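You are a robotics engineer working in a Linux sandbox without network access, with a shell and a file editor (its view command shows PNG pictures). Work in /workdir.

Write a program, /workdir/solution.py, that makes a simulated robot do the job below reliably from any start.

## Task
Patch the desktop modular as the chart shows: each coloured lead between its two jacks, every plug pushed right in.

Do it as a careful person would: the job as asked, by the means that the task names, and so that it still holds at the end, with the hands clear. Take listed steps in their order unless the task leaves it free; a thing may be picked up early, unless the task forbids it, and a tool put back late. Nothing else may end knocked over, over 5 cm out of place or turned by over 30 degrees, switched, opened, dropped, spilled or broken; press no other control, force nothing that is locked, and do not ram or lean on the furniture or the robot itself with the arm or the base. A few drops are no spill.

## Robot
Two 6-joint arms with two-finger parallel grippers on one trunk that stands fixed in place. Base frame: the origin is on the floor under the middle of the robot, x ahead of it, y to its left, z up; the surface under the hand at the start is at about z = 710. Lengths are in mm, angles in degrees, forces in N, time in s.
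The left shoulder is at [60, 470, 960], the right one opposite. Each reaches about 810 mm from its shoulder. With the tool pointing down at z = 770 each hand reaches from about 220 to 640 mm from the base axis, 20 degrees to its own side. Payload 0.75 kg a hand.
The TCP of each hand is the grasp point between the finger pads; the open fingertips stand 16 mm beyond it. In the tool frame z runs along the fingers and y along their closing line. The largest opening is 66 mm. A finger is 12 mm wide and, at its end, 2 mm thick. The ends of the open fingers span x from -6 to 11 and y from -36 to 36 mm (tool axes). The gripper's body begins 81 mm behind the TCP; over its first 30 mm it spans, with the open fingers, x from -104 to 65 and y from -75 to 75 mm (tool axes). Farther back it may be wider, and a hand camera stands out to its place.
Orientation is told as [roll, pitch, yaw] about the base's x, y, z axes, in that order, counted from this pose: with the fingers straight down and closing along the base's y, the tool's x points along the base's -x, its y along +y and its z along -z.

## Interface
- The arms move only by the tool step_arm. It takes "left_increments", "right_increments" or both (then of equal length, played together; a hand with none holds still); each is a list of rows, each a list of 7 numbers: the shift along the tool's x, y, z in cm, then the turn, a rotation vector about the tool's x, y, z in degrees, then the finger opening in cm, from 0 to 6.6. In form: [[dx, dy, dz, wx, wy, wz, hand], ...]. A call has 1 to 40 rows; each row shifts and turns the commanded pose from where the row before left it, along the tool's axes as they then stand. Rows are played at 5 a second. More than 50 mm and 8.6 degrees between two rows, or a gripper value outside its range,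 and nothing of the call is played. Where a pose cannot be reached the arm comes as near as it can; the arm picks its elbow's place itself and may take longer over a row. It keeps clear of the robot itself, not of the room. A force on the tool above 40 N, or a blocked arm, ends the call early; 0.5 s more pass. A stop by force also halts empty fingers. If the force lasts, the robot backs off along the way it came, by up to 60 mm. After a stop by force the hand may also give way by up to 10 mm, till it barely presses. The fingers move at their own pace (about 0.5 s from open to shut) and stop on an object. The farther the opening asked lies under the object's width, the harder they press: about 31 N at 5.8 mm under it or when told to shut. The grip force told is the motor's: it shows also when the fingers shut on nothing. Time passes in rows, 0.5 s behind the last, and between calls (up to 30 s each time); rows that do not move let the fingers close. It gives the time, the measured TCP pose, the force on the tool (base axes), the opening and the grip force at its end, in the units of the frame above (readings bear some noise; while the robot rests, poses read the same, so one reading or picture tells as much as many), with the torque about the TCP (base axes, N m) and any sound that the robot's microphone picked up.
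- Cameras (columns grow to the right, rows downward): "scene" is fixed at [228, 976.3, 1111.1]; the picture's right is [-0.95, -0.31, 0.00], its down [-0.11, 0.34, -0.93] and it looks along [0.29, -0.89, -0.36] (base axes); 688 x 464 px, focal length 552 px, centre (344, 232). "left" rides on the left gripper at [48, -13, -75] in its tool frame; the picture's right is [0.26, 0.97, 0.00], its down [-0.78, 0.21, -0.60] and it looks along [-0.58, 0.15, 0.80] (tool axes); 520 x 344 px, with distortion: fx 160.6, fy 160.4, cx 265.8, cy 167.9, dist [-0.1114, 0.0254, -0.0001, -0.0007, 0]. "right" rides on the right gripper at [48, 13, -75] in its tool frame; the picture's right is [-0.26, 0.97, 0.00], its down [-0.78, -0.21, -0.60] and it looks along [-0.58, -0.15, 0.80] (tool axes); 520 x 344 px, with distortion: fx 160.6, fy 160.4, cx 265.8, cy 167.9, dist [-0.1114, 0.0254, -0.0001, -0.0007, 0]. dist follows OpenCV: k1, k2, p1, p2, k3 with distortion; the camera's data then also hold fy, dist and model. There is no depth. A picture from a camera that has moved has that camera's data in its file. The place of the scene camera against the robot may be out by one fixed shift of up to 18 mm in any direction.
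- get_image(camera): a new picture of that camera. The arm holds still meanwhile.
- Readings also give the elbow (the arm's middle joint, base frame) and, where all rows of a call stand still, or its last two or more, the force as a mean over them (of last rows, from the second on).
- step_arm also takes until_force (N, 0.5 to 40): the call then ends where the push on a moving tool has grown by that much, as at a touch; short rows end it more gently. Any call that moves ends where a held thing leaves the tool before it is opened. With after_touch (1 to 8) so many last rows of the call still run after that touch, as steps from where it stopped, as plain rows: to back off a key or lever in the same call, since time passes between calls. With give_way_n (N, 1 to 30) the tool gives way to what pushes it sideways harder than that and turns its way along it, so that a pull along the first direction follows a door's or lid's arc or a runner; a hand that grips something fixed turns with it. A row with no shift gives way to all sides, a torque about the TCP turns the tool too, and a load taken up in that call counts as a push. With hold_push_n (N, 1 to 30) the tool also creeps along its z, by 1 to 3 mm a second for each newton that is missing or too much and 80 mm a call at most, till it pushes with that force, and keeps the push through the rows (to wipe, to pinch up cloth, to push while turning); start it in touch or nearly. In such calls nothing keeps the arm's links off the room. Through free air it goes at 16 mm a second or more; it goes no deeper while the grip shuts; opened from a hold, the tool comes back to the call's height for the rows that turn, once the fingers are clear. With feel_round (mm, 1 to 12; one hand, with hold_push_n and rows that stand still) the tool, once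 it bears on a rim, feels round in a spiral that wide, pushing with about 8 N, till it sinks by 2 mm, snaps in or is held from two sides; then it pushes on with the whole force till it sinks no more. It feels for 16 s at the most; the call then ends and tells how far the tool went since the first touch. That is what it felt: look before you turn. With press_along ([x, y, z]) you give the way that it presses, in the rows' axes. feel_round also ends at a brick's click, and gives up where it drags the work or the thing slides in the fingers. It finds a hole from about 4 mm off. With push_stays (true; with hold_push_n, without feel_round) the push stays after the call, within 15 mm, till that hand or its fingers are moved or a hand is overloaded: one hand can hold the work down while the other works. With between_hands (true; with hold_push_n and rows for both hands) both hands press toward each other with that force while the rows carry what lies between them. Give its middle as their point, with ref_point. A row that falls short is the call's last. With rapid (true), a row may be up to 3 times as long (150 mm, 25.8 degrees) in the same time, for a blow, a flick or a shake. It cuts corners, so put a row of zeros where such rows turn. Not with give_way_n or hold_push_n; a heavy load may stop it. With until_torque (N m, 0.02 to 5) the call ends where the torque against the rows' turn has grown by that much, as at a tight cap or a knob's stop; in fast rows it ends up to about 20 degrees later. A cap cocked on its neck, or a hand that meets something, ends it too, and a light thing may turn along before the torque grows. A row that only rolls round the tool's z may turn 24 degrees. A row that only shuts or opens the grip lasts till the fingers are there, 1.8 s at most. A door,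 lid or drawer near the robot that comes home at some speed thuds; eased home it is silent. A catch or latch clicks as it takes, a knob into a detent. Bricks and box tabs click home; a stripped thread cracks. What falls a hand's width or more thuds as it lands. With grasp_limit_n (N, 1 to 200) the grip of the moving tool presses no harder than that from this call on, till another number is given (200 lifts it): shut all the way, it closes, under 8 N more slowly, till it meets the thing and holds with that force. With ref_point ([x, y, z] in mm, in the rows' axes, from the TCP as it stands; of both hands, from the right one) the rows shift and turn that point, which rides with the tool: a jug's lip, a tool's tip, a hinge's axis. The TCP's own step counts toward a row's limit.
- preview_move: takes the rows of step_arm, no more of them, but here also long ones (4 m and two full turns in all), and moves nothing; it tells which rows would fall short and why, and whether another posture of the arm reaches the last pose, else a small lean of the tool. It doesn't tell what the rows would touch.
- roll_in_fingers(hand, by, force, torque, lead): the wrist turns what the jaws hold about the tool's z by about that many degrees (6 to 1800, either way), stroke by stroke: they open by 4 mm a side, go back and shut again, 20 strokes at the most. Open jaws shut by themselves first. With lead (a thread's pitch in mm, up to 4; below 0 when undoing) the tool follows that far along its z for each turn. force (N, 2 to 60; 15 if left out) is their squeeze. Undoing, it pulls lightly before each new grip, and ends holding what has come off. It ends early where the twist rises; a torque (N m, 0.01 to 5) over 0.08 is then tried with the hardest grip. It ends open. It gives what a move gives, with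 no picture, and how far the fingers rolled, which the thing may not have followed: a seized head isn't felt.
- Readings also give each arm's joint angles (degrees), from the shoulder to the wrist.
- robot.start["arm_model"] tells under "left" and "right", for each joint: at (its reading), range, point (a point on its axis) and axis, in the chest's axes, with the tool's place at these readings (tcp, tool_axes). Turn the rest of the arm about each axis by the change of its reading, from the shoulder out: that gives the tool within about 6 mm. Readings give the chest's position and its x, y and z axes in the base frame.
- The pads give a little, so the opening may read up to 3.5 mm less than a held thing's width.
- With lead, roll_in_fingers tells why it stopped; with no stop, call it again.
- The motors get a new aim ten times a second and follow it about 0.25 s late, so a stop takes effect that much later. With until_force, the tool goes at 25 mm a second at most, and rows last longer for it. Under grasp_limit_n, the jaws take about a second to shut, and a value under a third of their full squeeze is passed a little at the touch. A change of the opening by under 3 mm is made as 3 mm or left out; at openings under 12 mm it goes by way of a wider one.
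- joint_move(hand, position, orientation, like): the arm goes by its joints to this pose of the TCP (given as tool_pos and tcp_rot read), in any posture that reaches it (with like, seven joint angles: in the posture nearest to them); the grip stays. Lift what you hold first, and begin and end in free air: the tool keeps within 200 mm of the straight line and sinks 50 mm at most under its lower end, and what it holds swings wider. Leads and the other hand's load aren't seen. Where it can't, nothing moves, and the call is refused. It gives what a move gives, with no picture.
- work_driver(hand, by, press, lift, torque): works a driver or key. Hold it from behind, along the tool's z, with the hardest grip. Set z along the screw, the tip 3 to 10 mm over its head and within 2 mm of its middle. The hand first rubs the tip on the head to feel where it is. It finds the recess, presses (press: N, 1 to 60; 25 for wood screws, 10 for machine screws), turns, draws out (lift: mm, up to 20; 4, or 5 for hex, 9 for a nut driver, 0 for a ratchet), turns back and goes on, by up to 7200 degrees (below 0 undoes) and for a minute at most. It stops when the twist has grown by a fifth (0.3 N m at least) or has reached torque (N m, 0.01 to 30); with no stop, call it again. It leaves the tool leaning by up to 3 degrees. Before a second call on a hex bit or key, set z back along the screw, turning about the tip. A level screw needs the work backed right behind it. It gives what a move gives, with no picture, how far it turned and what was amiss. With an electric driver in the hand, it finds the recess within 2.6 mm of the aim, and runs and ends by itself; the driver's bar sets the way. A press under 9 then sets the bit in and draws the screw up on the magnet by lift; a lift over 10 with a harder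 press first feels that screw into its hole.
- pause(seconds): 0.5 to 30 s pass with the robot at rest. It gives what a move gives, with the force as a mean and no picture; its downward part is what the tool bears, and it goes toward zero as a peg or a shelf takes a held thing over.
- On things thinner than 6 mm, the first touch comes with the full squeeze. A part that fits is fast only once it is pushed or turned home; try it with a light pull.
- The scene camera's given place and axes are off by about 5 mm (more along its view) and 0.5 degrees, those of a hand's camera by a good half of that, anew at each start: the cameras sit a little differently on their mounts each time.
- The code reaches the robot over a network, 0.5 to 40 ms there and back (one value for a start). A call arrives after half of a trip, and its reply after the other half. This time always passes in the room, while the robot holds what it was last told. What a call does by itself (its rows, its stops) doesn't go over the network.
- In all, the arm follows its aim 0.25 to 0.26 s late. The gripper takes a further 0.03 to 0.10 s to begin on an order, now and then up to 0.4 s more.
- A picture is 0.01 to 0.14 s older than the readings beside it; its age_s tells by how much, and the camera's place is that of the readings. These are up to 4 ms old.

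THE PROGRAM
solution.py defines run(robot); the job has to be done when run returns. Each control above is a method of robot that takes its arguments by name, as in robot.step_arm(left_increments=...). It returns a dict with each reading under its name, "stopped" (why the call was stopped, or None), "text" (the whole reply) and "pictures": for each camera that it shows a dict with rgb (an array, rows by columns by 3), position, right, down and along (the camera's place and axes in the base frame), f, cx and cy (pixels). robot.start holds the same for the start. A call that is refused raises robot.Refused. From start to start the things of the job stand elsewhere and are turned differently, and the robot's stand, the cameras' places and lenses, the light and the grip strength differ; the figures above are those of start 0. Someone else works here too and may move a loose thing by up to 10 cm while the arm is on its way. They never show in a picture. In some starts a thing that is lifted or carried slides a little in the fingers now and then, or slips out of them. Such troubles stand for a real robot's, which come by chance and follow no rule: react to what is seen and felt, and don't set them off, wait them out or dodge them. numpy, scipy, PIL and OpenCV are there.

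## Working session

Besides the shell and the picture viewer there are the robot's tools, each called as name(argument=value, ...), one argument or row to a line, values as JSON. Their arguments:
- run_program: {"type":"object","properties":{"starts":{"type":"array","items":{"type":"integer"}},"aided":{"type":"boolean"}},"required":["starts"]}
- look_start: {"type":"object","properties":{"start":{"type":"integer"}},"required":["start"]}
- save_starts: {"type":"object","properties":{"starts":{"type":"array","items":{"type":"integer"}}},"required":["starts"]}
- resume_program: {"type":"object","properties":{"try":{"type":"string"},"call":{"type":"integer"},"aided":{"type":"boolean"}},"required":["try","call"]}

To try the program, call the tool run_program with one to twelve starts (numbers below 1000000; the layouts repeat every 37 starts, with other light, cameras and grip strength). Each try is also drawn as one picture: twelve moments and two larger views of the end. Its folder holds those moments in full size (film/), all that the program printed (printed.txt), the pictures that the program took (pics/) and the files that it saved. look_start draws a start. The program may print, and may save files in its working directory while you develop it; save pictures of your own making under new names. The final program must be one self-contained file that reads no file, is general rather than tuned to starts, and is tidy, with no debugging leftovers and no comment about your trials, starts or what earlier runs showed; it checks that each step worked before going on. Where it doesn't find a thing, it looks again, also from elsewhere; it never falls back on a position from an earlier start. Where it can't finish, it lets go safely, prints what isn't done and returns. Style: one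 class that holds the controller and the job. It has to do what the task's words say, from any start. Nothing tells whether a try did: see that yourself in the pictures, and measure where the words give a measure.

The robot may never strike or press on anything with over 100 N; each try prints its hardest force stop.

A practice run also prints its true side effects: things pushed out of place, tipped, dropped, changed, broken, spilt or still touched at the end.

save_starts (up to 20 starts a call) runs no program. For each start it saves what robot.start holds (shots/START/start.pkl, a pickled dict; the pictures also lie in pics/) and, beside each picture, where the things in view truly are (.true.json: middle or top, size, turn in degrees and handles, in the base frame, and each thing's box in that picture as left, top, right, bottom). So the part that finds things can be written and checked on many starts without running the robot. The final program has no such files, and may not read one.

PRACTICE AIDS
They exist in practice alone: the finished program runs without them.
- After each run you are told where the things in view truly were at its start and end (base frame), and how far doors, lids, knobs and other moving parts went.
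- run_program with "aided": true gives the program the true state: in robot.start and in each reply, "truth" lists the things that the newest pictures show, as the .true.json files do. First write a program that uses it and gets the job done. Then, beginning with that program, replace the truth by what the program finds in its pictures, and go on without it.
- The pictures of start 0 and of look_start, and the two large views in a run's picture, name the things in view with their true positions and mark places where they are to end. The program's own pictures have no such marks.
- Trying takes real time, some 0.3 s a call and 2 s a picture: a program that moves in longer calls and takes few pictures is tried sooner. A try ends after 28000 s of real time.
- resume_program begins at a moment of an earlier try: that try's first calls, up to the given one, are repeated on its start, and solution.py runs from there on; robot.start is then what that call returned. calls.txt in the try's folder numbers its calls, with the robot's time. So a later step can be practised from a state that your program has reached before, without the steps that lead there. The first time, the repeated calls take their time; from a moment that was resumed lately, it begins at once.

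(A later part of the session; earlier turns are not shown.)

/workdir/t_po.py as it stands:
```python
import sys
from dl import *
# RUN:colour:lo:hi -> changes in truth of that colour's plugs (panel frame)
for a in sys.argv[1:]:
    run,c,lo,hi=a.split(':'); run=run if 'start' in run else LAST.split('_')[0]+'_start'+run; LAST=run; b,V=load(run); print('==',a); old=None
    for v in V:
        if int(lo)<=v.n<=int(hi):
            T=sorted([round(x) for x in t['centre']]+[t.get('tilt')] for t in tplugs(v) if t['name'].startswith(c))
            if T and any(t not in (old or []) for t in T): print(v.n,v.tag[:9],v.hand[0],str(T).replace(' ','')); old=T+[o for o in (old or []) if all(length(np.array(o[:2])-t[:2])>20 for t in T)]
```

```bash
cd /workdir; cat t_bad.py; python3 t_bad.py 035_start168
```

```text
import sys,subprocess,re
# only the moves with trouble
for run in sys.argv[1:]:
    run=run if 'start' in run else LAST.split('_')[0]+'_start'+run; LAST=run
    L=subprocess.run(['python3','lg.py',run],capture_output=True,text=True).stdout.split('\n'); print('==',run,L[0])
    for l in L[1:]:
        if re.search('FAIL|SNAG|FORCE|LAY|NO MOVE|STOP|heard|SWEEP|BAD|ASTRAY',l) or re.search(r' \d\d m\S+HOIST',l) or re.search(r'push\S+\d W',l):
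            l=re.sub(r'( travelFAIL){2,}',' travelFAIL*',l); l=re.sub(r'( M\d+@[-\d.]+(/\d+)?){4,}',' M..',l); l=re.sub(r' (s\d+[:~]\d+|W[-\d.]+/[\d.]+|forget \(\d, \d\) -> None)','',l); print(l[:420])
== 035_start168 P[417,-2,742,6] 
107 yel: L40 [449,267 y26 r-10] m0.8>10 FORCE width13.9 take_looseFAIL 
128 yel: L36 01 m1.6>01HOIST M18@0.9/18 pull-1:-1 C34,-1 hoist[505,357] T-2,-6 W =01 
783 gre: L54 02 m1.6>02 M17@0.7/19 push26~23 W 
809 gre: L46 02 m0.3>02 M25@0.5/25 T5 SWEEP+-0[ 2. -2.5 28.1] push30~24 W 
848 gre: L46 02 m1.0>02 M24@0.8/25 SWEEP-160[-16.8 -6.7 31.1] push29~26 W 
874 gre: L46 02 m-0.2>02 M26@0.5/25 T6 STOP:nd): the held thing left the tool; the commanded pose i SWEEP+10[24.5 -0.5 26.7] width13.0 push31~8SNAP M30@0.4/30 
903 ora: L45 [560,287 y11] m1.4>00HOIST C45,-0 strain13 strain41 SNAG[529,279,778] travelFAIL hoist[] SNAG travelFAIL* LAY[556,284,723] 
946 ora: L40 [560,278 y7] m1.2>00HOIST C40,1 strain34 SNAG[533,277,782] travelFAIL hoist[] SNAG travelFAIL* LAY[564,274,728] 
972 ora: L45 [564,255 y-14] m0.9>00HOIST C7,1(p0.5 m0.4 e0.4) C44,1(p0.8 m0.5 e0.8) inspect_hold strain34 SNAG[457,284,889] travelFAIL hoist[] SNAG travelFAIL* LAY[472,282,739] 
999 ora: L33 [470,278 y1] m1.0>00HOIST C33,1 strain31 SNAG[445,277,784] travelFAIL hoist[] SNAG travelFAIL* LAY[469,277,725] 
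1024 ora: L40 [468,273 y2] m1.0>00HOIST C40,-1 strain33 SNAG[437,273,783] travelFAIL hoist[] SNAG travelFAIL* LAY[462,274,726] 
1050 ora: L45 [463,271 y3 r-10] m1.0>00HOIST C46,4 strain31 SNAG[438,262,782] travelFAIL hoist[] SNAG travelFAIL* LAY[464,261,725] 
1078 ora: L40 [468,256 y-2 r-10] m0.8>00HOIST C41,3 strain16 SNAG[445,250,783] travelFAIL hoist[] SNAG travelFAIL* LAY[469,245,724] 
1108 ora: L33 [466,244 y5 r-10] m0.4>00HOIST C33,2 strain30 SNAG[443,235,783] travelFAIL hoist[] SNAG travelFAIL* LAY[468,235,734] 
1136 ora: L33 [461,233 y9 r-19] m-0.6>00HOIST guideFAIL(-2,-0,-6) take_looseFAIL 
1147 ora: L33 [462,234 y9 r-19] m-1.3>00HOIST guideFAIL(-1,0,-5) take_looseFAIL 
1160 ora: L40 [461,234 y7 r-19] m-0.9>00HOIST guideFAIL(-2,-1,-4) take_looseFAIL 
1172 ora: L40 [460,233 y8 r-27] m-2.1>00HOIST take_looseFAIL 
1316 ora: NO MOVE 
1325 ora: L3 [449,108,752 y171] m-2.2>NoneHOIST width10.5 take_looseFAIL 
1352 ora: L3 [436,110,768 y172] m-2.8>NoneHOIST FORCE take_looseFAIL FORCE SNAG[461,103,778] travelFAIL* LAY[442,106,773] 
1382 ora: L25 [388,230 y13 r-19] m-0.7>00HOIST OOR guideFAIL(29,-2,-39) take_looseFAIL 
1394 ora: L33 [386,226,723 y22 r-27] m-1.7>00HOIST C31,-0 strain13 strain36 SNAG[367,227,795] travelFAIL hoist[] SNAG travelFAIL* LAY[386,228,740] 
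1428 ora: L45 [362,274 y-157 r10] m1.0>00HOIST C46,1 strain17 SNAG[387,287,785] travelFAIL hoist[] SNAG travelFAIL* LAY[360,274,723] 
1458 ora: L3 [435,108,750 y155] m-3.4>NoneHOIST take_looseFAIL 
1465 ora: L40 [363,268 y-126 r10] m1.0>00HOIST C42,-0 strain15 strain30 SNAG[383,292,785] travelFAIL hoist[] SNAG travelFAIL* LAY[369,268,724] 
1496 ora: L33 [362,270 y-133] m0.9>00HOIST C34,-0 strain12 strain30 SNAG[378,292,786] travelFAIL hoist[427,121] SNAG travelFAIL* LAY[361,273,724] 
1524 ora: L25 [351,277 y-140] m0.8>00HOIST C25,-1 strain13 strain30 SNAG[368,295,787] travelFAIL hoist[429,119] SNAG travelFAIL* LAY[348,280,724] 
1550 ora: L33 [337,287 y-155 r10] m0.8>00HOIST C33,-0 strain30 SNAG[360,302,787] travelFAIL hoist[] SNAG travelFAIL* LAY[336,290,721] 
1577 ora: L45 [332,296 y-161] m0.8>00HOIST C46,-0 strain30 SNAG[357,302,784] travelFAIL hoist[] SNAG travelFAIL* LAY[329,294,725] 
1602 ora: L40 [325,295 y-162] m0.7>00HOIST C40,-0 strain30 SNAG[348,305,785] travelFAIL hoist[] SNAG travelFAIL* LAY[321,297,728] 
1628 ora: L45 [315,296 y-148 r10] m0.7>00HOIST C48,-0 strain28 SNAG[335,314,785] travelFAIL hoist[] SNAG travelFAIL* LAY[310,298,723] 
1656 ora: L45 [307,293 y-132 r-10] m0.7>00HOIST C45,0 strain28 SNAG[330,315,787] travelFAIL hoist[] SNAG travelFAIL* LAY[308,294,723] 
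1685 ora: L40 [303,294 y-122 r10] m0.7>00HOIST C41,-0 strain27 SNAG[313,319,785] travelFAIL hoist[] SNAG travelFAIL* LAY[299,296,722] 
1712 ora: L40 [291,296 y-124 r-10] m0.7>00HOIST C40,0 strain26 SNAG[307,319,785] travelFAIL hoist[] SNAG travelFAIL* LAY[290,296,722] 
1743 ora: L33 [280,298 y-126] m0.6>00HOIST C32,-1 strain28 SNAG[288,324,784] travelFAIL hoist[] SNAG travelFAIL* LAY[269,306,725] 
1774 ora: L25 [259,310 y-136] m0.5>00HOIST C26,-0 strain12 strain29 SNAG[277,326,784] travelFAIL hoist[] SNAG travelFAIL* LAY[258,311,722] 
1803 ora: L33 [252,318 y-148 r10] m0.5>00HOIST C25,-1 C35,-0 inspect_hold strain26 SNAG[394,279,881] travelFAIL hoist[] SNAG travelFAIL* LAY[407,285,722] 
1836 ora: L40 [401,293 y-12] m0.4>00HOIST C41,-1 strain30 SNAG[369,302,780] travelFAIL hoist[] SNAG travelFAIL* LAY[395,296,772] 
1861 ora: L25 [320,411 y65 r10] m0.4>00HOIST C26,1 strain29 SNAG[312,391,788] travelFAIL hoist[] SNAG travelFAIL* LAY[319,415,721] 
BAD orange (1, 0) [449.0, 101.0, 756.0] 0 
BAD orange (0, 2) [329.0, 411.0, 718.0] 86 
BAD yellow (1, 2) [305.0, 97.0, 733.0] 62 
```

View /workdir/runs/035_start168/film.png

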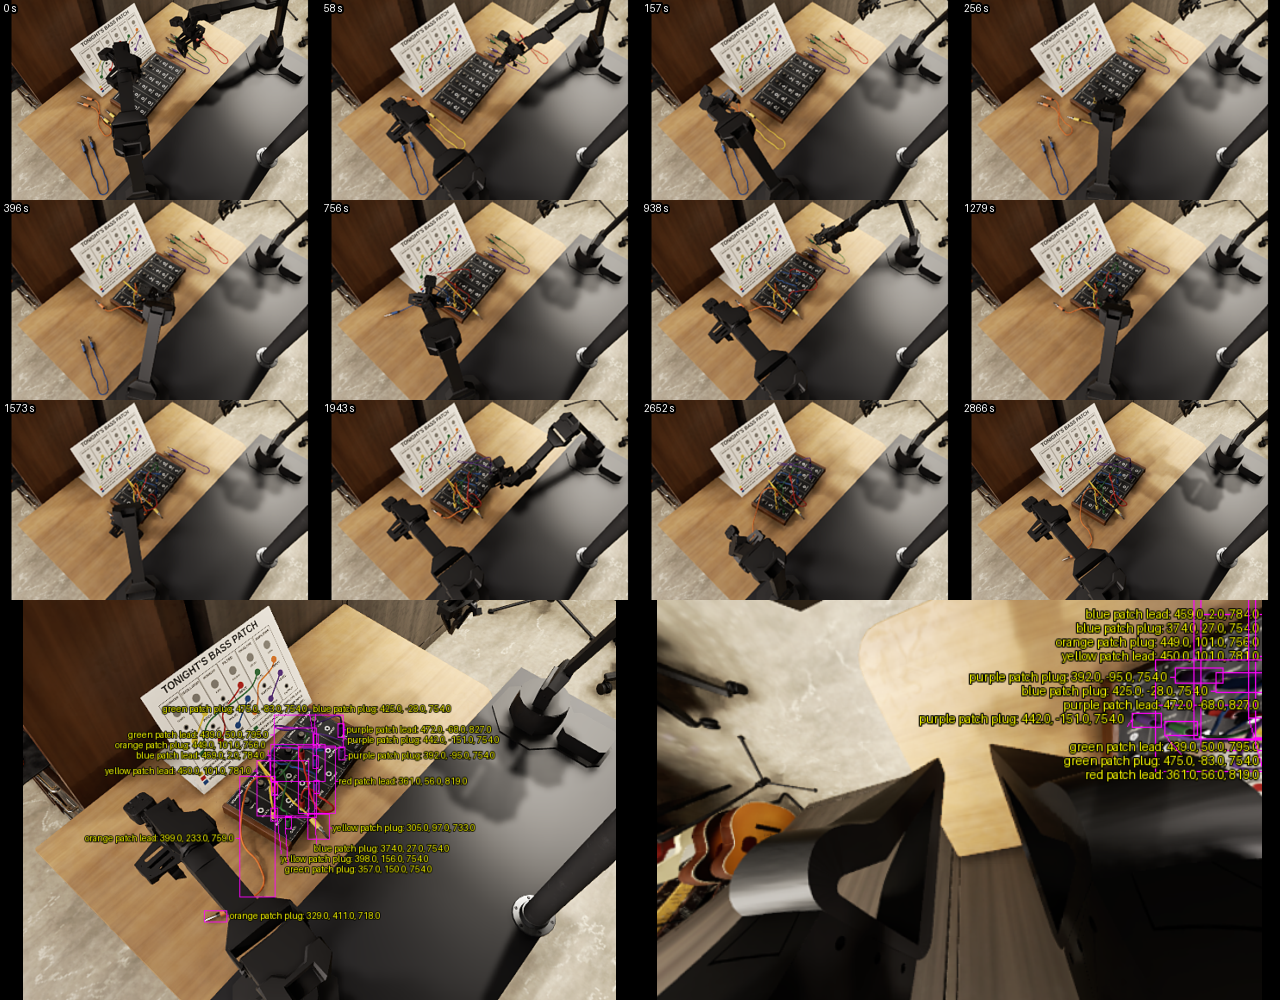

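```bash
cd /workdir && python3 lg.py 035_start168 0 420 | cut -c1-500; grep -n "find_plugs\|survey" runs/035_start168/log.txt | head -8 | cut -c1-500
```

```text
P[417,-2,742,6] 
73 yel: L45 [481,301 y1] m1.4>01HOIST C45,-0 C46,2 hoist[505,357] T-4 s8:1 s17:6 W =01 
107 yel: L40 [449,267 y26 r-10] m0.8>10 FORCE width13.9 take_looseFAIL 
128 yel: L36 01 m1.6>01HOIST M18@0.9/18 pull-1:-1 forget (0, 1) -> None C34,-1 hoist[505,357] T-2,-6 s8:1 s16~9 W =01 
170 yel: L33 [624,311 y31] m0.9>10 C32,0(p0.4 m0.9 e0.5) C35,4(p0.3 m0.9 e0.6) inspect_hold T-3 s8:1 s12:1 M18@0.9/17 seen push32~12SNAP M24@0.0/30 =10 
220 yel: L36 01 m1.5>01 M18@0.8/17 push31:10SNAP M30@0.2/30 
240 red: R45 [468,-471 y-22] m1.4>50HOIST C45,2 C44,2 hoist[487,-360] T-2 s3:1 T-1,-2,-0,-4 s10:3 s13:5 W =50 
302 red: R33 [430,-314 y-80] m0.9>30 C41,-0 C41,-0 inspect_hold T-2 s2:5 T-2,-3,-2,-3,-6 s8:1 s13~10 W =30 
364 red: R36 50 m1.5>12 M15@0.9 pull-1:-4 forget (5, 0) -> None T-2,-6 s8:1 s15:5 M14@0.3 unseen s20~9 W =12 
408 red: R36 30 m1.5>30 M13@0.8 
BAD orange (1, 0) [449.0, 101.0, 756.0] 0 
BAD orange (0, 2) [329.0, 411.0, 718.0] 86 
BAD yellow (1, 2) [305.0, 97.0, 733.0] 62 
TRUE OK 7 believed 10
6:73  survey {'green': [[580.0, -317.0], [579.0, -358.0]], 'red': [[479.0, -428.0], [469.0, -474.0]], 'purple': [[517.0, -231.0], [522.0, -271.0]], 'yellow': [[482.0, 262.0], [481.0, 300.0]], 'blue': [[435.0, 429.0], [450.0, 466.0]]} -> None
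9:77  find_plugs [([492, 295, 717], 91), ([493, 255, 717], 90)] -> (plug([481. 301. 715.] yaw 1 pitch 0 s 1.51), plug([482. 262. 715.] yaw 2 pitch 0 s 1.49))
25:115  find_plugs [([413, 154, 766], 1), ([459, 262, 718], 87)] -> (plug([449. 267. 715.] yaw 26 pitch 0 s 1.50))
34:133  find_plugs [([413, 154, 766], 0), ([459, 261, 717], 86)] -> (plug([449. 266. 715.] yaw 26 pitch 0 s 1.42))
53:178  find_plugs [([412, 154, 767], 1), ([649, 344, 718], 82)] -> (plug([624. 311. 715.] yaw 31 pitch 0 s 0.88))
81:248  find_plugs [] -> (plug([ 468. -471.  715.] yaw 338 pitch 0 s 1.81), plug([ 478. -427.  715.] yaw 1 pitch 0 s 1.57))
102:308  find_plugs [] -> (plug([ 430. -314.  715.] yaw 280 pitch 0 s 1.66))
159:465  find_plugs [([463, 460, 717], 90), ([447, 423, 717], 90)] -> (plug([435. 428. 715.] yaw 338 pitch 0 s 1.81), plug([449. 465. 715.] yaw 339 pitch 0 s 1.77))
```

```bash
cd /workdir && python3 t_bad.py 035_start178 176
```

```text
== 035_start178 P[385,42,741,3] 
100 yel: L36 01 m1.6>01HOIST M12@0.9/12 pull-1:-1 C33,-0 hoist[468,392] T-3 W =01 
137 yel: L33 [539,318 y53] m0.6>10 C42,0 C44,0 inspect_hold T-4ASTRAY FORCE enterFAIL FORCE SNAG[422,146,793] travelFAIL* inspect_hold travelFAIL* LAY[423,150,766] 
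177 yel: strain15 strain36 SNAG[438,160,893] L36 01 m1.5>01HOIST refind[394,54,743,2]T M19@0.9/18 pull-2:-9 FORCE SNAG[383,205,866] travelFAIL hoist[423,150] SNAG travelFAIL* refind[394,54,743,2]F enterFAIL travelFAIL* inspect_hold travelFAIL* refind[394,54,743,2]F enterFAIL travelFAIL* inspect_hold travelFAIL* refind[394,54,743,2]F enterFAIL travelFAIL* inspect_hold travelFAIL* refind[394,54,743,2]F enterFAIL travel
233 yel: L45 [486,319,737 y-108] m1.6>01HOIST take_looseFAIL 
255 yel: L40 [499,260,747 y-97] m1.6>01HOIST width3.6 take_looseFAIL 
269 yel: L40 [494,362,761 y110 r-10] m1.2>01HOIST take_looseFAIL 
275 yel: L45 [497,277,739 y-112 r10] m1.0>01HOIST take_looseFAIL 
285 yel: L33 [497,363,754 y111 r-10] m0.8>01HOIST width1.3 take_looseFAIL 
301 yel: L40 [504,281,741 y-105 r10] m1.0>01HOIST take_looseFAIL 
312 yel: L45 [504,275,734 y-107 r-10] m0.5>01HOIST guideFAIL(-2,1,-8) take_looseFAIL 
325 yel: L45 [504,280,740 y-105] m0.1>01HOIST take_looseFAIL 
336 red: R45 [453,-382 y-21] m1.4>50HOIST C46,1 C46,-0 hoist[487,-283] refind[440,162,743,-6]T T-6 s8:-1 enterFAIL C45,0 inspect_hold T2,-3 WFALSE C44,0 inspect_hold T-5 WFALSE C44,0 inspect_hold T-4 s10:-1 WFALSE C44,1 inspect_hold LAY[425,-179,719] 
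782 blu: L45 [513,544 y37] m1.4>22 FORCE guideFAIL(0,8,-6) take_looseFAIL 
794 blu: L40 [513,544 y38] m0.9>22 guideFAIL(-2,2,-6) take_looseFAIL 
804 blu: L36 02 m1.6>02HOIST M14@0.9/14 width13.0 gripFAIL take_standingFAIL 
998 ora: L45 [481,488 y40] m1.4>32 guideFAIL(-1,1,-4) take_looseFAIL 
1134 ora: L36 32 m1.6>32 M8@-0.0/30 push18~22 W 
1179 ora: L36 32 m1.5>32 M12@-0.0/30 push20~26 W 
1206 ora: L36 32 m1.4>32 M12@0.0/30 FORCE push28:29 W 
1233 ora: L46 32 m0.3>32 refind[445,224,743,-6]T M20@0.1/30 FORCE guideFAIL(1,9,-25) SWEEP+60[-23.2 -5.4 43.2] guideFAIL(1,7,-18) gripFAIL 
1251 ora: L46 32 m0.2>32 M30@0.0/30 T5 SWEEP+40[-8. -1. 23.3] push28~28 W 
1290 ora: L46 32 m0.2>32 M20@-0.1/30 SWEEP--160[-15.9 -10.3 29.6] width13.2 FORCE push29:26 W 
1322 ora: L46 32 m0.1>32 M20@0.0/30 T5 SWEEP+-10[20.2 -3.7 26.4] push28~26 W 
1420 gre: L36 52 m1.6>02HOIST M14@0.8/16 pull4~-10 C35,1 hoist[500,560] T0,-3 W =02 
1470 gre: L40 [600,536 y26] m1.1>40 C41,0 strain20 guideFAIL(-3,4,-17) enterFAIL C50,1 inspect_hold strain13 strain17 guideFAIL(6,3,3) hoverFAIL enterFAIL C48,-0(p0.8 m0.5 e0.7) inspect_hold T-3 W =00 
1547 gre: L54 00 m1.5>40 M16@0.7/16 pull-0:-1 strain15 strain14 guideFAIL(5,6,-0) hoverFAIL enterFAIL C59,8 inspect_hold LAY[475,130,808] 
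1576 gre: L36 02 m1.5>02HOIST M12@0.8/11 pull4:-1 C36,-0 hoist[500,560] T-2 W =02 
1624 gre: L45 [517,548 y-59] m1.4>40 C46,0 strain14 strain22 guideFAIL(-9,3,-13) hoverFAIL enterFAIL C40,-1 inspect_hold guideFAIL(-5,-1,-10) clear_mouth strain16 guideFAIL(-5,1,-7) enterFAIL C11,-5 inspect_hold T-3 W =00 
1693 gre: L54 00 m1.3>40 M14@0.9/14 pull-1:-2 strain13 strain13 strain24 guideFAIL(-2,5,-12) clear_mouth guideFAIL(-2,4,-15) enterFAIL C42,1 inspect_hold strain18 guideFAIL(-7,-10,2) hoverFAIL enterFAIL C40,-2 inspect_hold T-4 W =00 
BAD blue (3, 2) [399.0, 193.0, 754.0] 0 
BAD blue (4, 1) [434.0, 127.0, 754.0] 0 
BAD orange (4, 2) [392.0, 131.0, 766.0] 1 
BAD yellow (3, 2) [349.0, 197.0, 723.0] 74 
BAD yellow (0, 0) [587.0, 472.0, 725.0] 72 
BAD purple (5, 0) [636.0, -157.0, 717.0] 90 
BAD purple (5, 0) [630.0, -188.0, 717.0] 90 
BAD green (0, 2) [421.0, 378.0, 771.0] 1 
BAD green (0, 0) [504.0, 368.0, 772.0] 1 
== 035_start176 P[414,52,743,-2] 
59 yel: L45 [586,306 y1] m1.1>01HOIST take_looseFAIL 
270 red: R36 50 m1.6>12 M13@0.9 pull-2:-5 T-6 M15@0.6 seen push31:6SNAP FORCE M30@0.7/30 =12 
430 blu: L36 02 m1.6>22 M14@0.5/16 width13.7 gripFAIL take_standingFAIL 
448 blu: L36 02 m1.5>22 M16@0.6/18 pull1:-3 FORCE SNAG[366,211,855] travelFAIL* hoverFAIL enterFAIL travelFAIL* inspect_hold T-3 WFALSE inspect_hold LAY[371,215,793] 
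479 blu: R36 31 m1.6>50HOIST M12@0.9/11 pull-0:-3 C38,-1 hoist[422,-289] T-4 W =50 
567 blu: R36 50 m1.5>22 M11@0.5/15 width13.7 gripFAIL take_standingFAIL 
579 blu: R36 50 m1.5>22 M14@0.6/15 width14.1 gripFAIL take_standingFAIL 
658 blu: R36 22 m1.4>22 M20@0.8/19 OOR push21~16 W 
680 blu: R36 22 m1.3>22 M20@0.9/20 push27~25 W 
705 ora: L-15 [463,288 y98] m-2.0>NoneHOIST FORCE guideFAIL(6,18,-20) take_looseFAIL 
728 ora: NO MOVE 
999 pur: R54 51 m1.5>51HOIST M18@0.9/18 pull-1:-4 C50,-1 hoist[497,-288] T-1,1,-0,-3 W =51 
1058 pur: R33 [531,-325 y-64] m1.2>42 C33,0 T-2 M18@0.6/14 seen push27:20 W =42 
1131 pur: L46 42 m1.1>42 M27@0.9/27 T2 SWEEP+-20[22.2 0.4 23.4] push30~10SNAP M30@0.6/30 
1163 blu: L46 22 m0.8>22 M26@0.8/25 SWEEP-160[-19.4 -3.3 24.4] FORCE push30:30 W 
1198 blu: L54 22 m0.7>22 M28@0.8/26 T5 SWEEP+40[-11.7 -0.7 23.1] push32~29 W 
1238 blu: R62 22 m0.7>22 M29@0.8/27 SWEEP--120[-21.1  6.2 22.3] strain13 push33~14SNAP M30@0.8/30 
1272 ora: L45 [484,162,766 y-110 r10] m1.2>00HOIST width3.0 take_looseFAIL 
1302 ora: L25 [472,290,726 y101 r10] m-0.2>00HOIST C27,0 C42,13(p0.3 m0.6 e0.4) C43,15(p0.3 m0.6 e0.4) inspect_hold hoist[506,392] heard thud, thud LAY[396,325,825] 
1387 ora: L25 [508,370 y60] m0.6>41 C25,1 strain14 guideFAIL(-3,-3,-0) enterFAIL C24,2 inspect_hold T-0,-0,-1,-1,-2 enterFAIL C20,1 inspect_hold T-0 clear_mouth T-1,-0,-0,-1,-0,-0,-0,-0 enterFAIL C10,2(p0.5 m0.5 e0.8) inspect_hold LAY[448,394,717] 
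BAD yellow (0, 1) [415.0, 209.0, 759.0] 0 
```

```bash
cd /workdir && python3 t_bad.py 035_start179 183; python3 t_po.py 035_start176:yellow:100:1800 | cut -c1-1500
```

```text
== 035_start179 P[484,5,742,-2] 
86 yel: L36 00 m1.6>00HOIST M15@0.9/15 pull2~-7 C36,-0 hoist[718,329] T-1,-1,-0,-0,-1,-0,-4 enterFAIL C38,4 inspect_hold T-4 T-6 T-5,-8 enterFAIL C30,-0 inspect_hold T-0 clear_mouth T-0,-0,-0,-2 W =00 
218 yel: L54 00 m0.9>00HOIST M16@0.6/14 pull-1~-10 C53,-0 hoist[718,329] T-1 clear_mouth T-2,-1,-1,-2,-2,-2,-2,-2 enterFAIL C47,-1 inspect_hold T-0 clear_mouth T-3 W =00 
319 yel: L36 00 m0.6>00HOIST OOR M20@0.8/19 pull1:-7 C34,-0 hoist[718,329] T-1 clear_mouth T-2 W =00 
373 yel: L54 00 m0.7>00HOIST M13@0.7/13 pull-0:-7 C53,-0(p1.0 m0.5 e0.8) hoist[718,329] T0 clear_mouth T-2 W =00 
466 yel: L36 00 m0.8>01 M19@0.8/18 pull-5~-9 T-1,-4 enterFAIL C36,-1 inspect_hold T-4 M20@0.4/17 unseen W =01 
655 red: R36 50 m1.5>12 M18@0.9 pull-6~-9 T-0,-1,-1,-1,-1,-1,-2 T-1 enterFAIL C29,-0 inspect_hold T-2 M16@0.6 seen push30:20SNAP M30@0.6 =12 
827 blu: L36 00 m0.1>31HOIST M10@0.5/11 pull-4:-5 C35,-0 hoist[658,332] T-1,-1,-1,-0,-1,-1,-1,-1 enterFAIL C30,-1 inspect_hold T-1,-4 W =31 
1078 ora: L40 [533,262 y5] m1.2>32 take_looseFAIL 
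1157 ora: R36 42 m1.6>50 M13@0.7/12 pull2:-1 strain41 SNAG[420,-84,859] travelFAIL* hoverFAIL enterFAIL travelFAIL* inspect_hold T-2 W =42 
1190 ora: R36 42 m1.6>50 M12@0.8/12 pull-1:-2 strain32 SNAG[424,-82,858] travelFAIL* hoverFAIL enterFAIL travelFAIL* inspect_hold T-1,-1,-4 enterFAIL travelFAIL* inspect_hold T-2 W =42 
1441 gre: L36 52 m0.6>02 FORCE SNAG[488,-96,864] strain23 SNAG[489,-96,859] FORCE SNAG[485,-94,858] FORCE SNAG[483,-90,854] M15@0.6/14 pull-9~-8 FORCE SNAG[430,-151,865] travelFAIL* hoverFAIL enterFAIL travelFAIL* inspect_hold travelFAIL* refind[480,1,743,-3]F enterFAIL travelFAIL* inspect_hold travelFAIL* refind[480,1,743,-3]F enterFAIL travelFAIL* inspect_hold travelFAIL* refind[480,1,743,-3]F enterFAIL travelFAIL*
1511 gre: L45 [410,1,750 y-74 r10] m0.6>02 C14,2(p0.9 m0.7 e0.6) inspect_hold refind[472,11,743,-5]T T-5 M16@0.5/17 unseen WFALSE C67,6(p0.8 m0.4 e0.7) inspect_hold LAY[452,164,776] 
1573 gre: R54 40 m1.3>51HOIST M18@0.7/17 pull-3:-9 C55,2(p0.7 m0.5 e0.8) hoist[500,-333] T-3 T-2,-4 W =51 
1734 gre: L46 41 m0.7>02 M21@0.5/17 strain14 strain18 guideFAIL(5,5,-3) gripFAIL take_standingFAIL 
1749 gre: L54 41 m0.6>02 strain19 guideFAIL(-13,-4,-10) gripFAIL take_standingFAIL 
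1753 gre: L46 41 m0.3>02 M18@0.4/19 strain17 guideFAIL(-4,0,-6) gripFAIL take_standingFAIL 
1765 gre: L54 41 m0.3>02 strain14 strain16 strain17 guideFAIL(9,6,1) gripFAIL take_standingFAIL 
1772 gre: L54 41 m0.2>02 strain14 M26@0.4/19 pull13:-20 take_standingFAIL 
BAD purple (4, 2) [419.0, -73.0, 766.0] 0 
BAD green (4, 1) [461.0, -76.0, 770.0] 1 
BAD green (4, 0) [502.0, -80.0, 767.0] 1 
== 035_start183 P[373,-51,742,0] 
123 yel: L45 [425,285 y3] m1.4>10 C26,14 C25,14 inspect_hold LAY[438,301,720] 
156 yel: L40 [440,307 y39] m1.3>10 C40,1 T-3 M18@0.9/15 seen push20~12ASTRAY W =10 
428 red: L54 12 m1.6>12 M18@0.8 width13.0 push31~23 W 
459 red: L62 12 m1.1>12 M26@0.8 T2 STOP:nd): the held thing left the tool; the commanded pose i SWEEP+-20[ 7.2 -1.9 26.7] width13.0 push28~27 W 
501 red: L62 12 m0.7>12 M26@0.7 SWEEP-160[-17.1 -5.8 22.7] push28~29 W 
532 red: L62 12 m1.0>12 M25@0.8 T3 SWEEP+40[-6.  1.8 23.8] push33:27 W 
577 red: R62 12 m1.0>12 M27@0.9 SWEEP--140[-18.7 -0.3 21.5] push30:27 W 
612 red: L46 12 m0.7>12 M26@0.8 T3 SWEEP+-40[14.9 2. 24.6] push29~27 W 
657 red: L62 12 m0.5>12 M26@0.7 SWEEP-110[-17.6  4.6 24.4] width13.0 push31:29 W 
685 red: R46 12 m1.3>12 M27@0.8 pull19:-20 take_standingFAIL 
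943 ora: R46 00 m0.0>50HOIST M17@0.8/15 strain13 strain14 strain14 strain13 strain13 strain12 pull2:-7 C48,1 hoist[540,-407] T-5 W =50 
1136 gre: R36 51 m1.6>51HOIST M15@0.8/15 pull1:-1 C36,-0 hoist[479,-379] T1,1,1,-1 enterFAIL C32,-1(p0.5 m0.9 e0.8) inspect_hold T-1,1,1,1,1,1,1,0 enterFAIL C17,-1(p0.5 m0.9 e0.8) inspect_hold refind[389,-41,744,2]T T-1 clear_mouth T-1,-1,-1,-1,-1,-1,-1,-1 enterFAIL OOR C37,3 inspect_hold T-4 clear_mouth T-4 T-4,-4,-4,-4,-5 enterFAIL C30,-3(p0.5 m0.9 e0.7) inspect_hold FORCE LAY[420,-380,720] 
1397 gre: R45 [556,-342 y-15] m1.4>40 C47,1 T0,0,0,-0,-0,-0,-1 T-1 enterFAIL C30,2(p0.9 m0.4 e0.8) inspect_hold hoverFAIL enterFAIL C30,2 inspect_hold T-0,-0,-0,-0,-1,-1,-1,-1 enterFAIL C6,3 inspect_hold LAY[461,-378,720] 
BAD purple (5, 1) [391.0, -195.0, 771.0] 1 
== 035_start176:yellow:100:1800
113 find_plug l [[415,205,766,0],[500,347,717,90]]
125 measure_h l [[415,205,766,0],[502,348,778,91]]
133 enter_jac l [[415,205,766,0],[456,142,808,2]]
149 deliver l [[415,205,766,0],[455,142,765,0]]
160 deliver l [[415,205,766,0],[455,141,754,1]]
187  l [[415,205,757,1],[455,141,754,0]]
236 find_plug r [[415,205,758,1],[455,141,754,0]]
452 grip_stan l [[415,204,758,1],[455,141,754,0]]
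466 enter_jac l [[415,209,758,1],[454,145,754,0]]
607 enter_jac r [[415,209,759,1],[454,145,754,0]]
684 grip_stan r [[415,209,759,0],[454,145,754,0]]
864 deliver l [[415,209,759,1],[454,145,754,0]]
895  r [[415,209,759,0],[454,145,754,0]]
1404 measure_h l [[415,209,759,1],[454,145,754,0]]
1415 enter_jac l [[415,209,759,0],[454,145,754,0]]
```

```bash
cd /workdir && python3 lg.py 035_start178 0 340 | cut -c1-700; cat t_w.py t_po.py
```

```text
P[385,42,741,3] 
63 yel: L33 [527,296 y15 r-10] m0.1>01HOIST C14,-1 C21,-1 inspect_hold C35,-1 hoist[468,392] T-3 s10:1 s12:7 W =01 
100 yel: L36 01 m1.6>01HOIST M12@0.9/12 pull-1:-1 forget (0, 1) -> None C33,-0 hoist[468,392] T-3 s10:2 s19~12 W =01 
137 yel: L33 [539,318 y53] m0.6>10 C42,0 C44,0 inspect_hold T-4 s8:1 s17~7ASTRAY FORCE enterFAIL FORCE SNAG[422,146,793] travelFAIL travelFAIL travelFAIL travelFAIL travelFAIL inspect_hold travelFAIL travelFAIL travelFAIL travelFAIL LAY[423,150,766] 
177 yel: strain15 strain36 SNAG[438,160,893] L36 01 m1.5>01HOIST refind[394,54,743,2]T M19@0.9/18 pull-2:-9 forget (0, 1) -> None FORCE SNAG[383,205,866] travelFAIL hoist[423,150] SNAG travelFAIL travelFAIL travelFAIL travelFAIL travelFAIL travelFAIL travelFAIL travelFAIL travelFAIL travelFAIL travelFAIL travelFAIL travelFAIL travelFAIL travelFAIL refind[394,54,743,2]F enterFAIL travelFAIL travelFAIL travelFAIL travelFAIL travelFAIL travelFAIL inspect_hold travelFAIL travelFAIL travelFAIL travelFAIL travelFAIL travelFAIL travelFAIL travelFAIL travelFAIL travelFAIL travelFAIL travelFAIL travelFAIL travelFAIL travelFAIL refind[394,54,743,2]F enterFAIL travelFAIL travelFAIL travelFAIL travelFAI
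233 yel: L45 [486,319,737 y-108] m1.6>01HOIST take_looseFAIL 
255 yel: L40 [499,260,747 y-97] m1.6>01HOIST width3.6 take_looseFAIL 
269 yel: L40 [494,362,761 y110 r-10] m1.2>01HOIST take_looseFAIL 
275 yel: L45 [497,277,739 y-112 r10] m1.0>01HOIST take_looseFAIL 
285 yel: L33 [497,363,754 y111 r-10] m0.8>01HOIST width1.3 take_looseFAIL 
301 yel: L40 [504,281,741 y-105 r10] m1.0>01HOIST take_looseFAIL 
312 yel: L45 [504,275,734 y-107 r-10] m0.5>01HOIST guideFAIL(-2,1,-8) take_looseFAIL 
325 yel: L45 [504,280,740 y-105] m0.1>01HOIST take_looseFAIL 
336 red: 
BAD blue (3, 2) [399.0, 193.0, 754.0] 0 
BAD blue (4, 1) [434.0, 127.0, 754.0] 0 
BAD orange (4, 2) [392.0, 131.0, 766.0] 1 
BAD yellow (3, 2) [349.0, 197.0, 723.0] 74 
BAD yellow (0, 0) [587.0, 472.0, 725.0] 72 
BAD purple (5, 0) [636.0, -157.0, 717.0] 90 
BAD purple (5, 0) [630.0, -188.0, 717.0] 90 
BAD green (0, 2) [421.0, 378.0, 771.0] 1 
BAD green (0, 0) [504.0, 368.0, 772.0] 1 
TRUE OK 1 believed 5
import sys
from dl import *
ims=[];lab=[]
for a in sys.argv[1:]:
    run,n=a.split(':'); run=run if 'start' in run else LAST.split('_')[0]+'_start'+run
    if run!=globals().get('LAST'): b,V=load(run); LAST=run
    v=min(V,key=lambda v:abs(v.n-int(n))); px(v)
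    im=(255*(v.rgb[...,::-1]/255)**0.7).astype(np.uint8)[::-1,::-1].copy() if v.tool[1][2,0]<-0.2 else (255*(v.rgb[...,::-1]/255)**0.7).astype(np.uint8).copy()
    ims.append(im[:, 60:460]); lab.append(f'{run[9:]}:{v.n} {v.tag[:8]}')
cv2.imwrite('v.png',montage(ims,3,1,lab))
import sys
from dl import *
# RUN:colour:lo:hi -> changes in truth of that colour's plugs (panel frame)
for a in sys.argv[1:]:
    run,c,lo,hi=a.split(':'); run=run if 'start' in run else LAST.split('_')[0]+'_start'+run; LAST=run; b,V=load(run); print('==',a); old=None
    for v in V:
        if int(lo)<=v.n<=int(hi):
            T=sorted([round(x) for x in t['centre']]+[t.get('tilt')] for t in tplugs(v) if t['name'].startswith(c))
            if T and any(t not in (old or []) for t in T): print(v.n,v.tag[:9],v.hand[0],str(T).replace(' ','')); old=T+[o for o in (old or []) if all(length(np.array(o[:2])-t[:2])>20 for t in T)]
```

```bash
cd /workdir && python3 t_po.py 035_start178:yellow:50:340 | cut -c1-200; sed -n '/^63 /,/^233 ====/p' runs/035_start178/log.txt | cut -c1-260 | grep -v "travel left\|hover" | head -90
```

```text
== 035_start178:yellow:50:340
51 survey l [[514,264,717,90],[527,290,717,88]]
78 measure_h l [[525,289,780,90],[526,260,717,90]]
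80 measure_h l [[401,313,878,72],[454,303,717,90]]
84 measure_h l [[332,404,907,97],[503,346,721,87]]
87 enter_jac l [[378,199,806,3],[511,320,718,86]]
104 find_plug l [[379,198,772,1],[512,317,718,85]]
120 measure_h l [[310,425,908,101],[516,371,727,68]]
123 enter_jac l [[378,199,806,2],[539,314,722,76]]
141 find_plug l [[378,198,765,1],[539,314,721,77]]
154 measure_h l [[378,198,765,1],[540,311,783,75]]
157 measure_h l [[378,198,765,1],[459,315,889,85]]
162 enter_jac l [[378,198,766,0],[420,133,807,4]]
179 find_plug l [[374,198,766,0],[422,142,776,6]]
191 find_plug l [[386,206,766,0],[429,145,774,1]]
197 grip_stan l [[385,205,766,1],[428,145,774,2]]
200 refind_pa l [[385,205,766,1],[428,145,774,1]]
220 enter_jac l [[388,202,806,3],[476,441,736,51]]
223 enter_jac l [[388,198,807,9],[476,441,736,51]]
226 enter_jac l [[391,197,805,14],[476,441,736,51]]
229 enter_jac l [[393,193,802,20],[476,441,736,51]]
235 find_plug l [[361,206,742,38],[475,441,736,51]]
271 find_plug l [[360,205,742,39],[479,444,733,58]]
287 find_plug l [[360,206,742,39],[479,444,733,58]]
303 find_plug l [[360,210,741,40],[476,445,733,57]]
63  survey {'green': [[580.0, -297.0], [598.0, -246.0]], 'red': [[466.0, -345.0], [452.0, -383.0]], 'yellow': [[512.0, 269.0], [525.0, 296.0]], 'blue': [[551.0, 474.0], [547.0, 514.0]], 'orange': [[563.0, 410.0], [570.0, 377.0]]} -> None
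63  lead_order  -> (yellow, red, blue, orange, green, purple)
63 ==== yellow  t 122 cpu 17 rss 275
67  find_plugs [([527, 290, 717], 88), ([514, 264, 717], 90)] -> (plug([527. 296. 716.] yaw 15 pitch 0 s 1.35), plug([512. 269. 716.] yaw 351 pitch 0 s 1.25))
67  plan_move  -> grasp(left tilt 33 ((-10, 0), 'plug([527. 296. 716.] yaw 15 pitch 0 s 1.35)') m 0.1) to (0, 1) HOIST
73  lower at [0.9 1.4 1.5] F [-9.7  5.6 12.4] -> -1.49
75  lower at [ 0.4 -0.3 -0.1] F [-13.6   6.   16.6] -> 0.10
76  close_on 11.8 tilt 32.8 pad [-1.3  0.   9.4] -> 11.80
78  measure_hold open 12.0 -> hold([14.5 -0.9  0.2 -0.2 -0.5] p 0.91 m 0.76 e 0.77)
80  measure_hold open 12.0 -> hold([21.  -0.8  1.6  0.2 -1.6] p 0.55 m 0.87 e 0.81)
80  inspect_hold  -> None
80  take_loose  -> True
84  measure_hold open 11.8 -> hold([35.  -1.   0.5 -0.3 -0. ] p 0.63 m 0.95 e 0.87)
84  hoist ([468.1 391.9 715.6]) -> None
87  ring 3 [ 0.1  0.4 -0.4]
90  T [ 0.3 -0.5 -2.7]
92  slide 7 6:1(0.9,-0.1) 10:1(0.5,0.0)
94  slide 12 11:1(0.4,-0.5) 12:7(0.3,-0.1)
94  enter_jack (0, 1) q [ 61.  30. 129.  77. -48. -24.] -> ([380.3 201.3 742.2], 12.46)
97  is_caught  -> True
100  deliver  -> (0, 1)
100 ==== yellow  t 216 cpu 20 rss 275
106  find_plugs [([379, 198, 772], 1), ([512, 317, 718], 85)] -> (plug([511. 322. 716.] yaw 35 pitch 0 s 1.51))
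106  plan_move  -> grasp(left tilt 36 (0, 1) m 1.6) to (0, 1) HOIST
109  measure_standing (0, 1)[(772, 1)] -> (12.46, 0.91)
113  close_on 12.0 tilt 36.1 pad [-0.6 -0.   7.4] -> 12.00
113  grip_standing  -> [379.5 201.3 742.4]
115  slide 4 8:-1(0.7,0.0) -1:-1(1.2,0.1)
115  forget (0, 1) -> None
116  take_standing  -> True
120  measure_hold open 11.8 -> hold([32.9 -0.4  0.5 -0.4  0.2] p 0.67 m 0.95 e 0.86)
120  hoist ([468.1 391.9 715.6]) -> None
123  ring 10 [ 0.1  0.2 -0.1]
126  T [ 0.1  0.4 -3.4]
128  slide 7 7:1(0.7,0.7) 10:2(0.2,0.7)
131  slide 12 12:1(0.2,0.5) 12:5(0.4,0.4) 19~12(-3.3,-0.1)
131  enter_jack (0, 1) q [ 47.  29. 141.  21. -47.  -4.] -> ([380.3 201.1 742.5], 19.29)
134  is_caught  -> True
137  deliver  -> (0, 1)
137 ==== yellow  t 319 cpu 24 rss 275
143  find_plugs [([378, 198, 765], 1), ([539, 314, 721], 77)] -> (plug([539. 318. 716.] yaw 53 pitch 0 s 1.48))
143  plan_move  -> grasp(left tilt 33 ((0, 0), 'plug([539. 318. 716.] yaw 53 pitch 0 s 1.48)') m 0.6) to (1, 0)
151  lower at [ 0.6 -1.5 -2.5] F [-8.   6.   9.2] -> 2.47
152  close_on 11.8 tilt 33.0 pad [ 1.  -0.   9.5] -> 11.80
154  measure_hold open 11.8 -> hold([42.4  0.4 -0.6  1.9  1.3] p 0.67 m 0.80 e 0.72)
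157  measure_hold open 11.8 -> hold([43.7  0.3 -1.8  1.7  2.1] p 0.77 m 0.77 e 0.74)
157  inspect_hold  -> None
157  take_loose  -> True
162  ring 3 [-0.6  0.1 -0. ]
165  T [ 1.1  0.5 -4. ]
166  slide 7 8:1(1.7,1.3)
170  slide 12 10:1(1.9,1.1) 11:2(2.1,-0.3) 11:5(2.2,-0.0) 17~7(5.9,2.4) ASTRAY
171    STOP step_arm 'stopped in row 4 (left hand): the force on the tool passed its limit at 40 N (the readings are from after the stop); the commanded pose is now the measured one'
172  swing_to left to [ 58.  47.  81. -47.  72. 124.] -> True
172  enter_jack (1, 0) q [ 58.  47.  81. -47.  72. 124.] -> None
173    STOP step_arm 'stopped in row 3 (left hand): the force on the tool passed its limit at 40 N (the readings are from after the stop); the commanded pose is now the measured one'
174  swing_to left to [ 58.  47.  82. -47.  70. 125.] -> True
175  follow left at [422. 146. 793.] snag {'left'} open 11.8 -> False
175  inspect_hold  -> None
175  deliver  -> None
177  lay_down ([423.4 150.3 766.2]) -> None
177 ==== yellow  t 440 cpu 27 rss 275
181  strain 15 F [ 11. -10.  -8.]
182  strain 36 F [  7. -16. -14.]
183  follow left at [438. 160. 893.] snag {'left'} open 25.6 -> False
193  find_plugs [([386, 206, 766], 0), ([429, 145, 774], 1)] -> []
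193  plan_move  -> grasp(left tilt 36 (0, 1) m 1.5) to (0, 1) HOIST
200  refind_panel [393.8  53.6 742.6   2.3] -> True
203  measure_standing (0, 1)[(766, 1)] -> (18.79, 0.95)
209  close_on 12.6 tilt 36.3 pad [3.5 0.  8.5] -> 12.60
209  grip_standing  -> [387.  208.8 742.1]
214  slide 4 19:-1(0.1,0.5) 16~-8(-0.2,0.6) 15:-8(0.3,0.6) 7:-12(0.2,-0.1) -2:-9(0.2,-3.2)
214  forget (0, 1) -> None
215  take_standing  -> True
216    STOP step_arm 'stopped in row 29 (left hand): the force on the tool passed its limit at 40 N (the readings are from after the stop); the commanded pose is now the measured one'
217  swing_to left to [  20.   -9.  105.  -38.   27. -114.] -> True
218  follow left at [383. 205. 866.] snag {'left'} open 12.0 -> False
218  hoist ([423.4 150.3 766.2]){'left'} -> None
221  refind_panel [393.8  53.6 742.6   2.3] -> False
221  enter_jack (0, 1) q [ 62.  25. 107. -59.  70. 125.] -> None
221  inspect_hold  -> None
224  refind_panel [393.8  53.6 742.6   2.3] -> False
224  enter_jack (0, 1) q [ 62.  28. 102. -56.  74. 118.] -> None
224  inspect_hold  -> None
227  refind_panel [393.8  53.6 742.6   2.3] -> False
227  enter_jack (0, 1) q [ 61.  31.  98. -54.  78. 112.] -> None
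227  inspect_hold  -> None
230  refind_panel [393.8  53.6 742.6   2.3] -> False
230  enter_jack (0, 1) q [ 61.  35.  92. -53.  82. 105.] -> None
230  inspect_hold  -> None
```

```bash
cd /workdir && python3 t_w.py 035_start178:57 178:63 178:82 178:104 178:134 178:148 178:153 178:176 178:188
```

```text
(no output)
```

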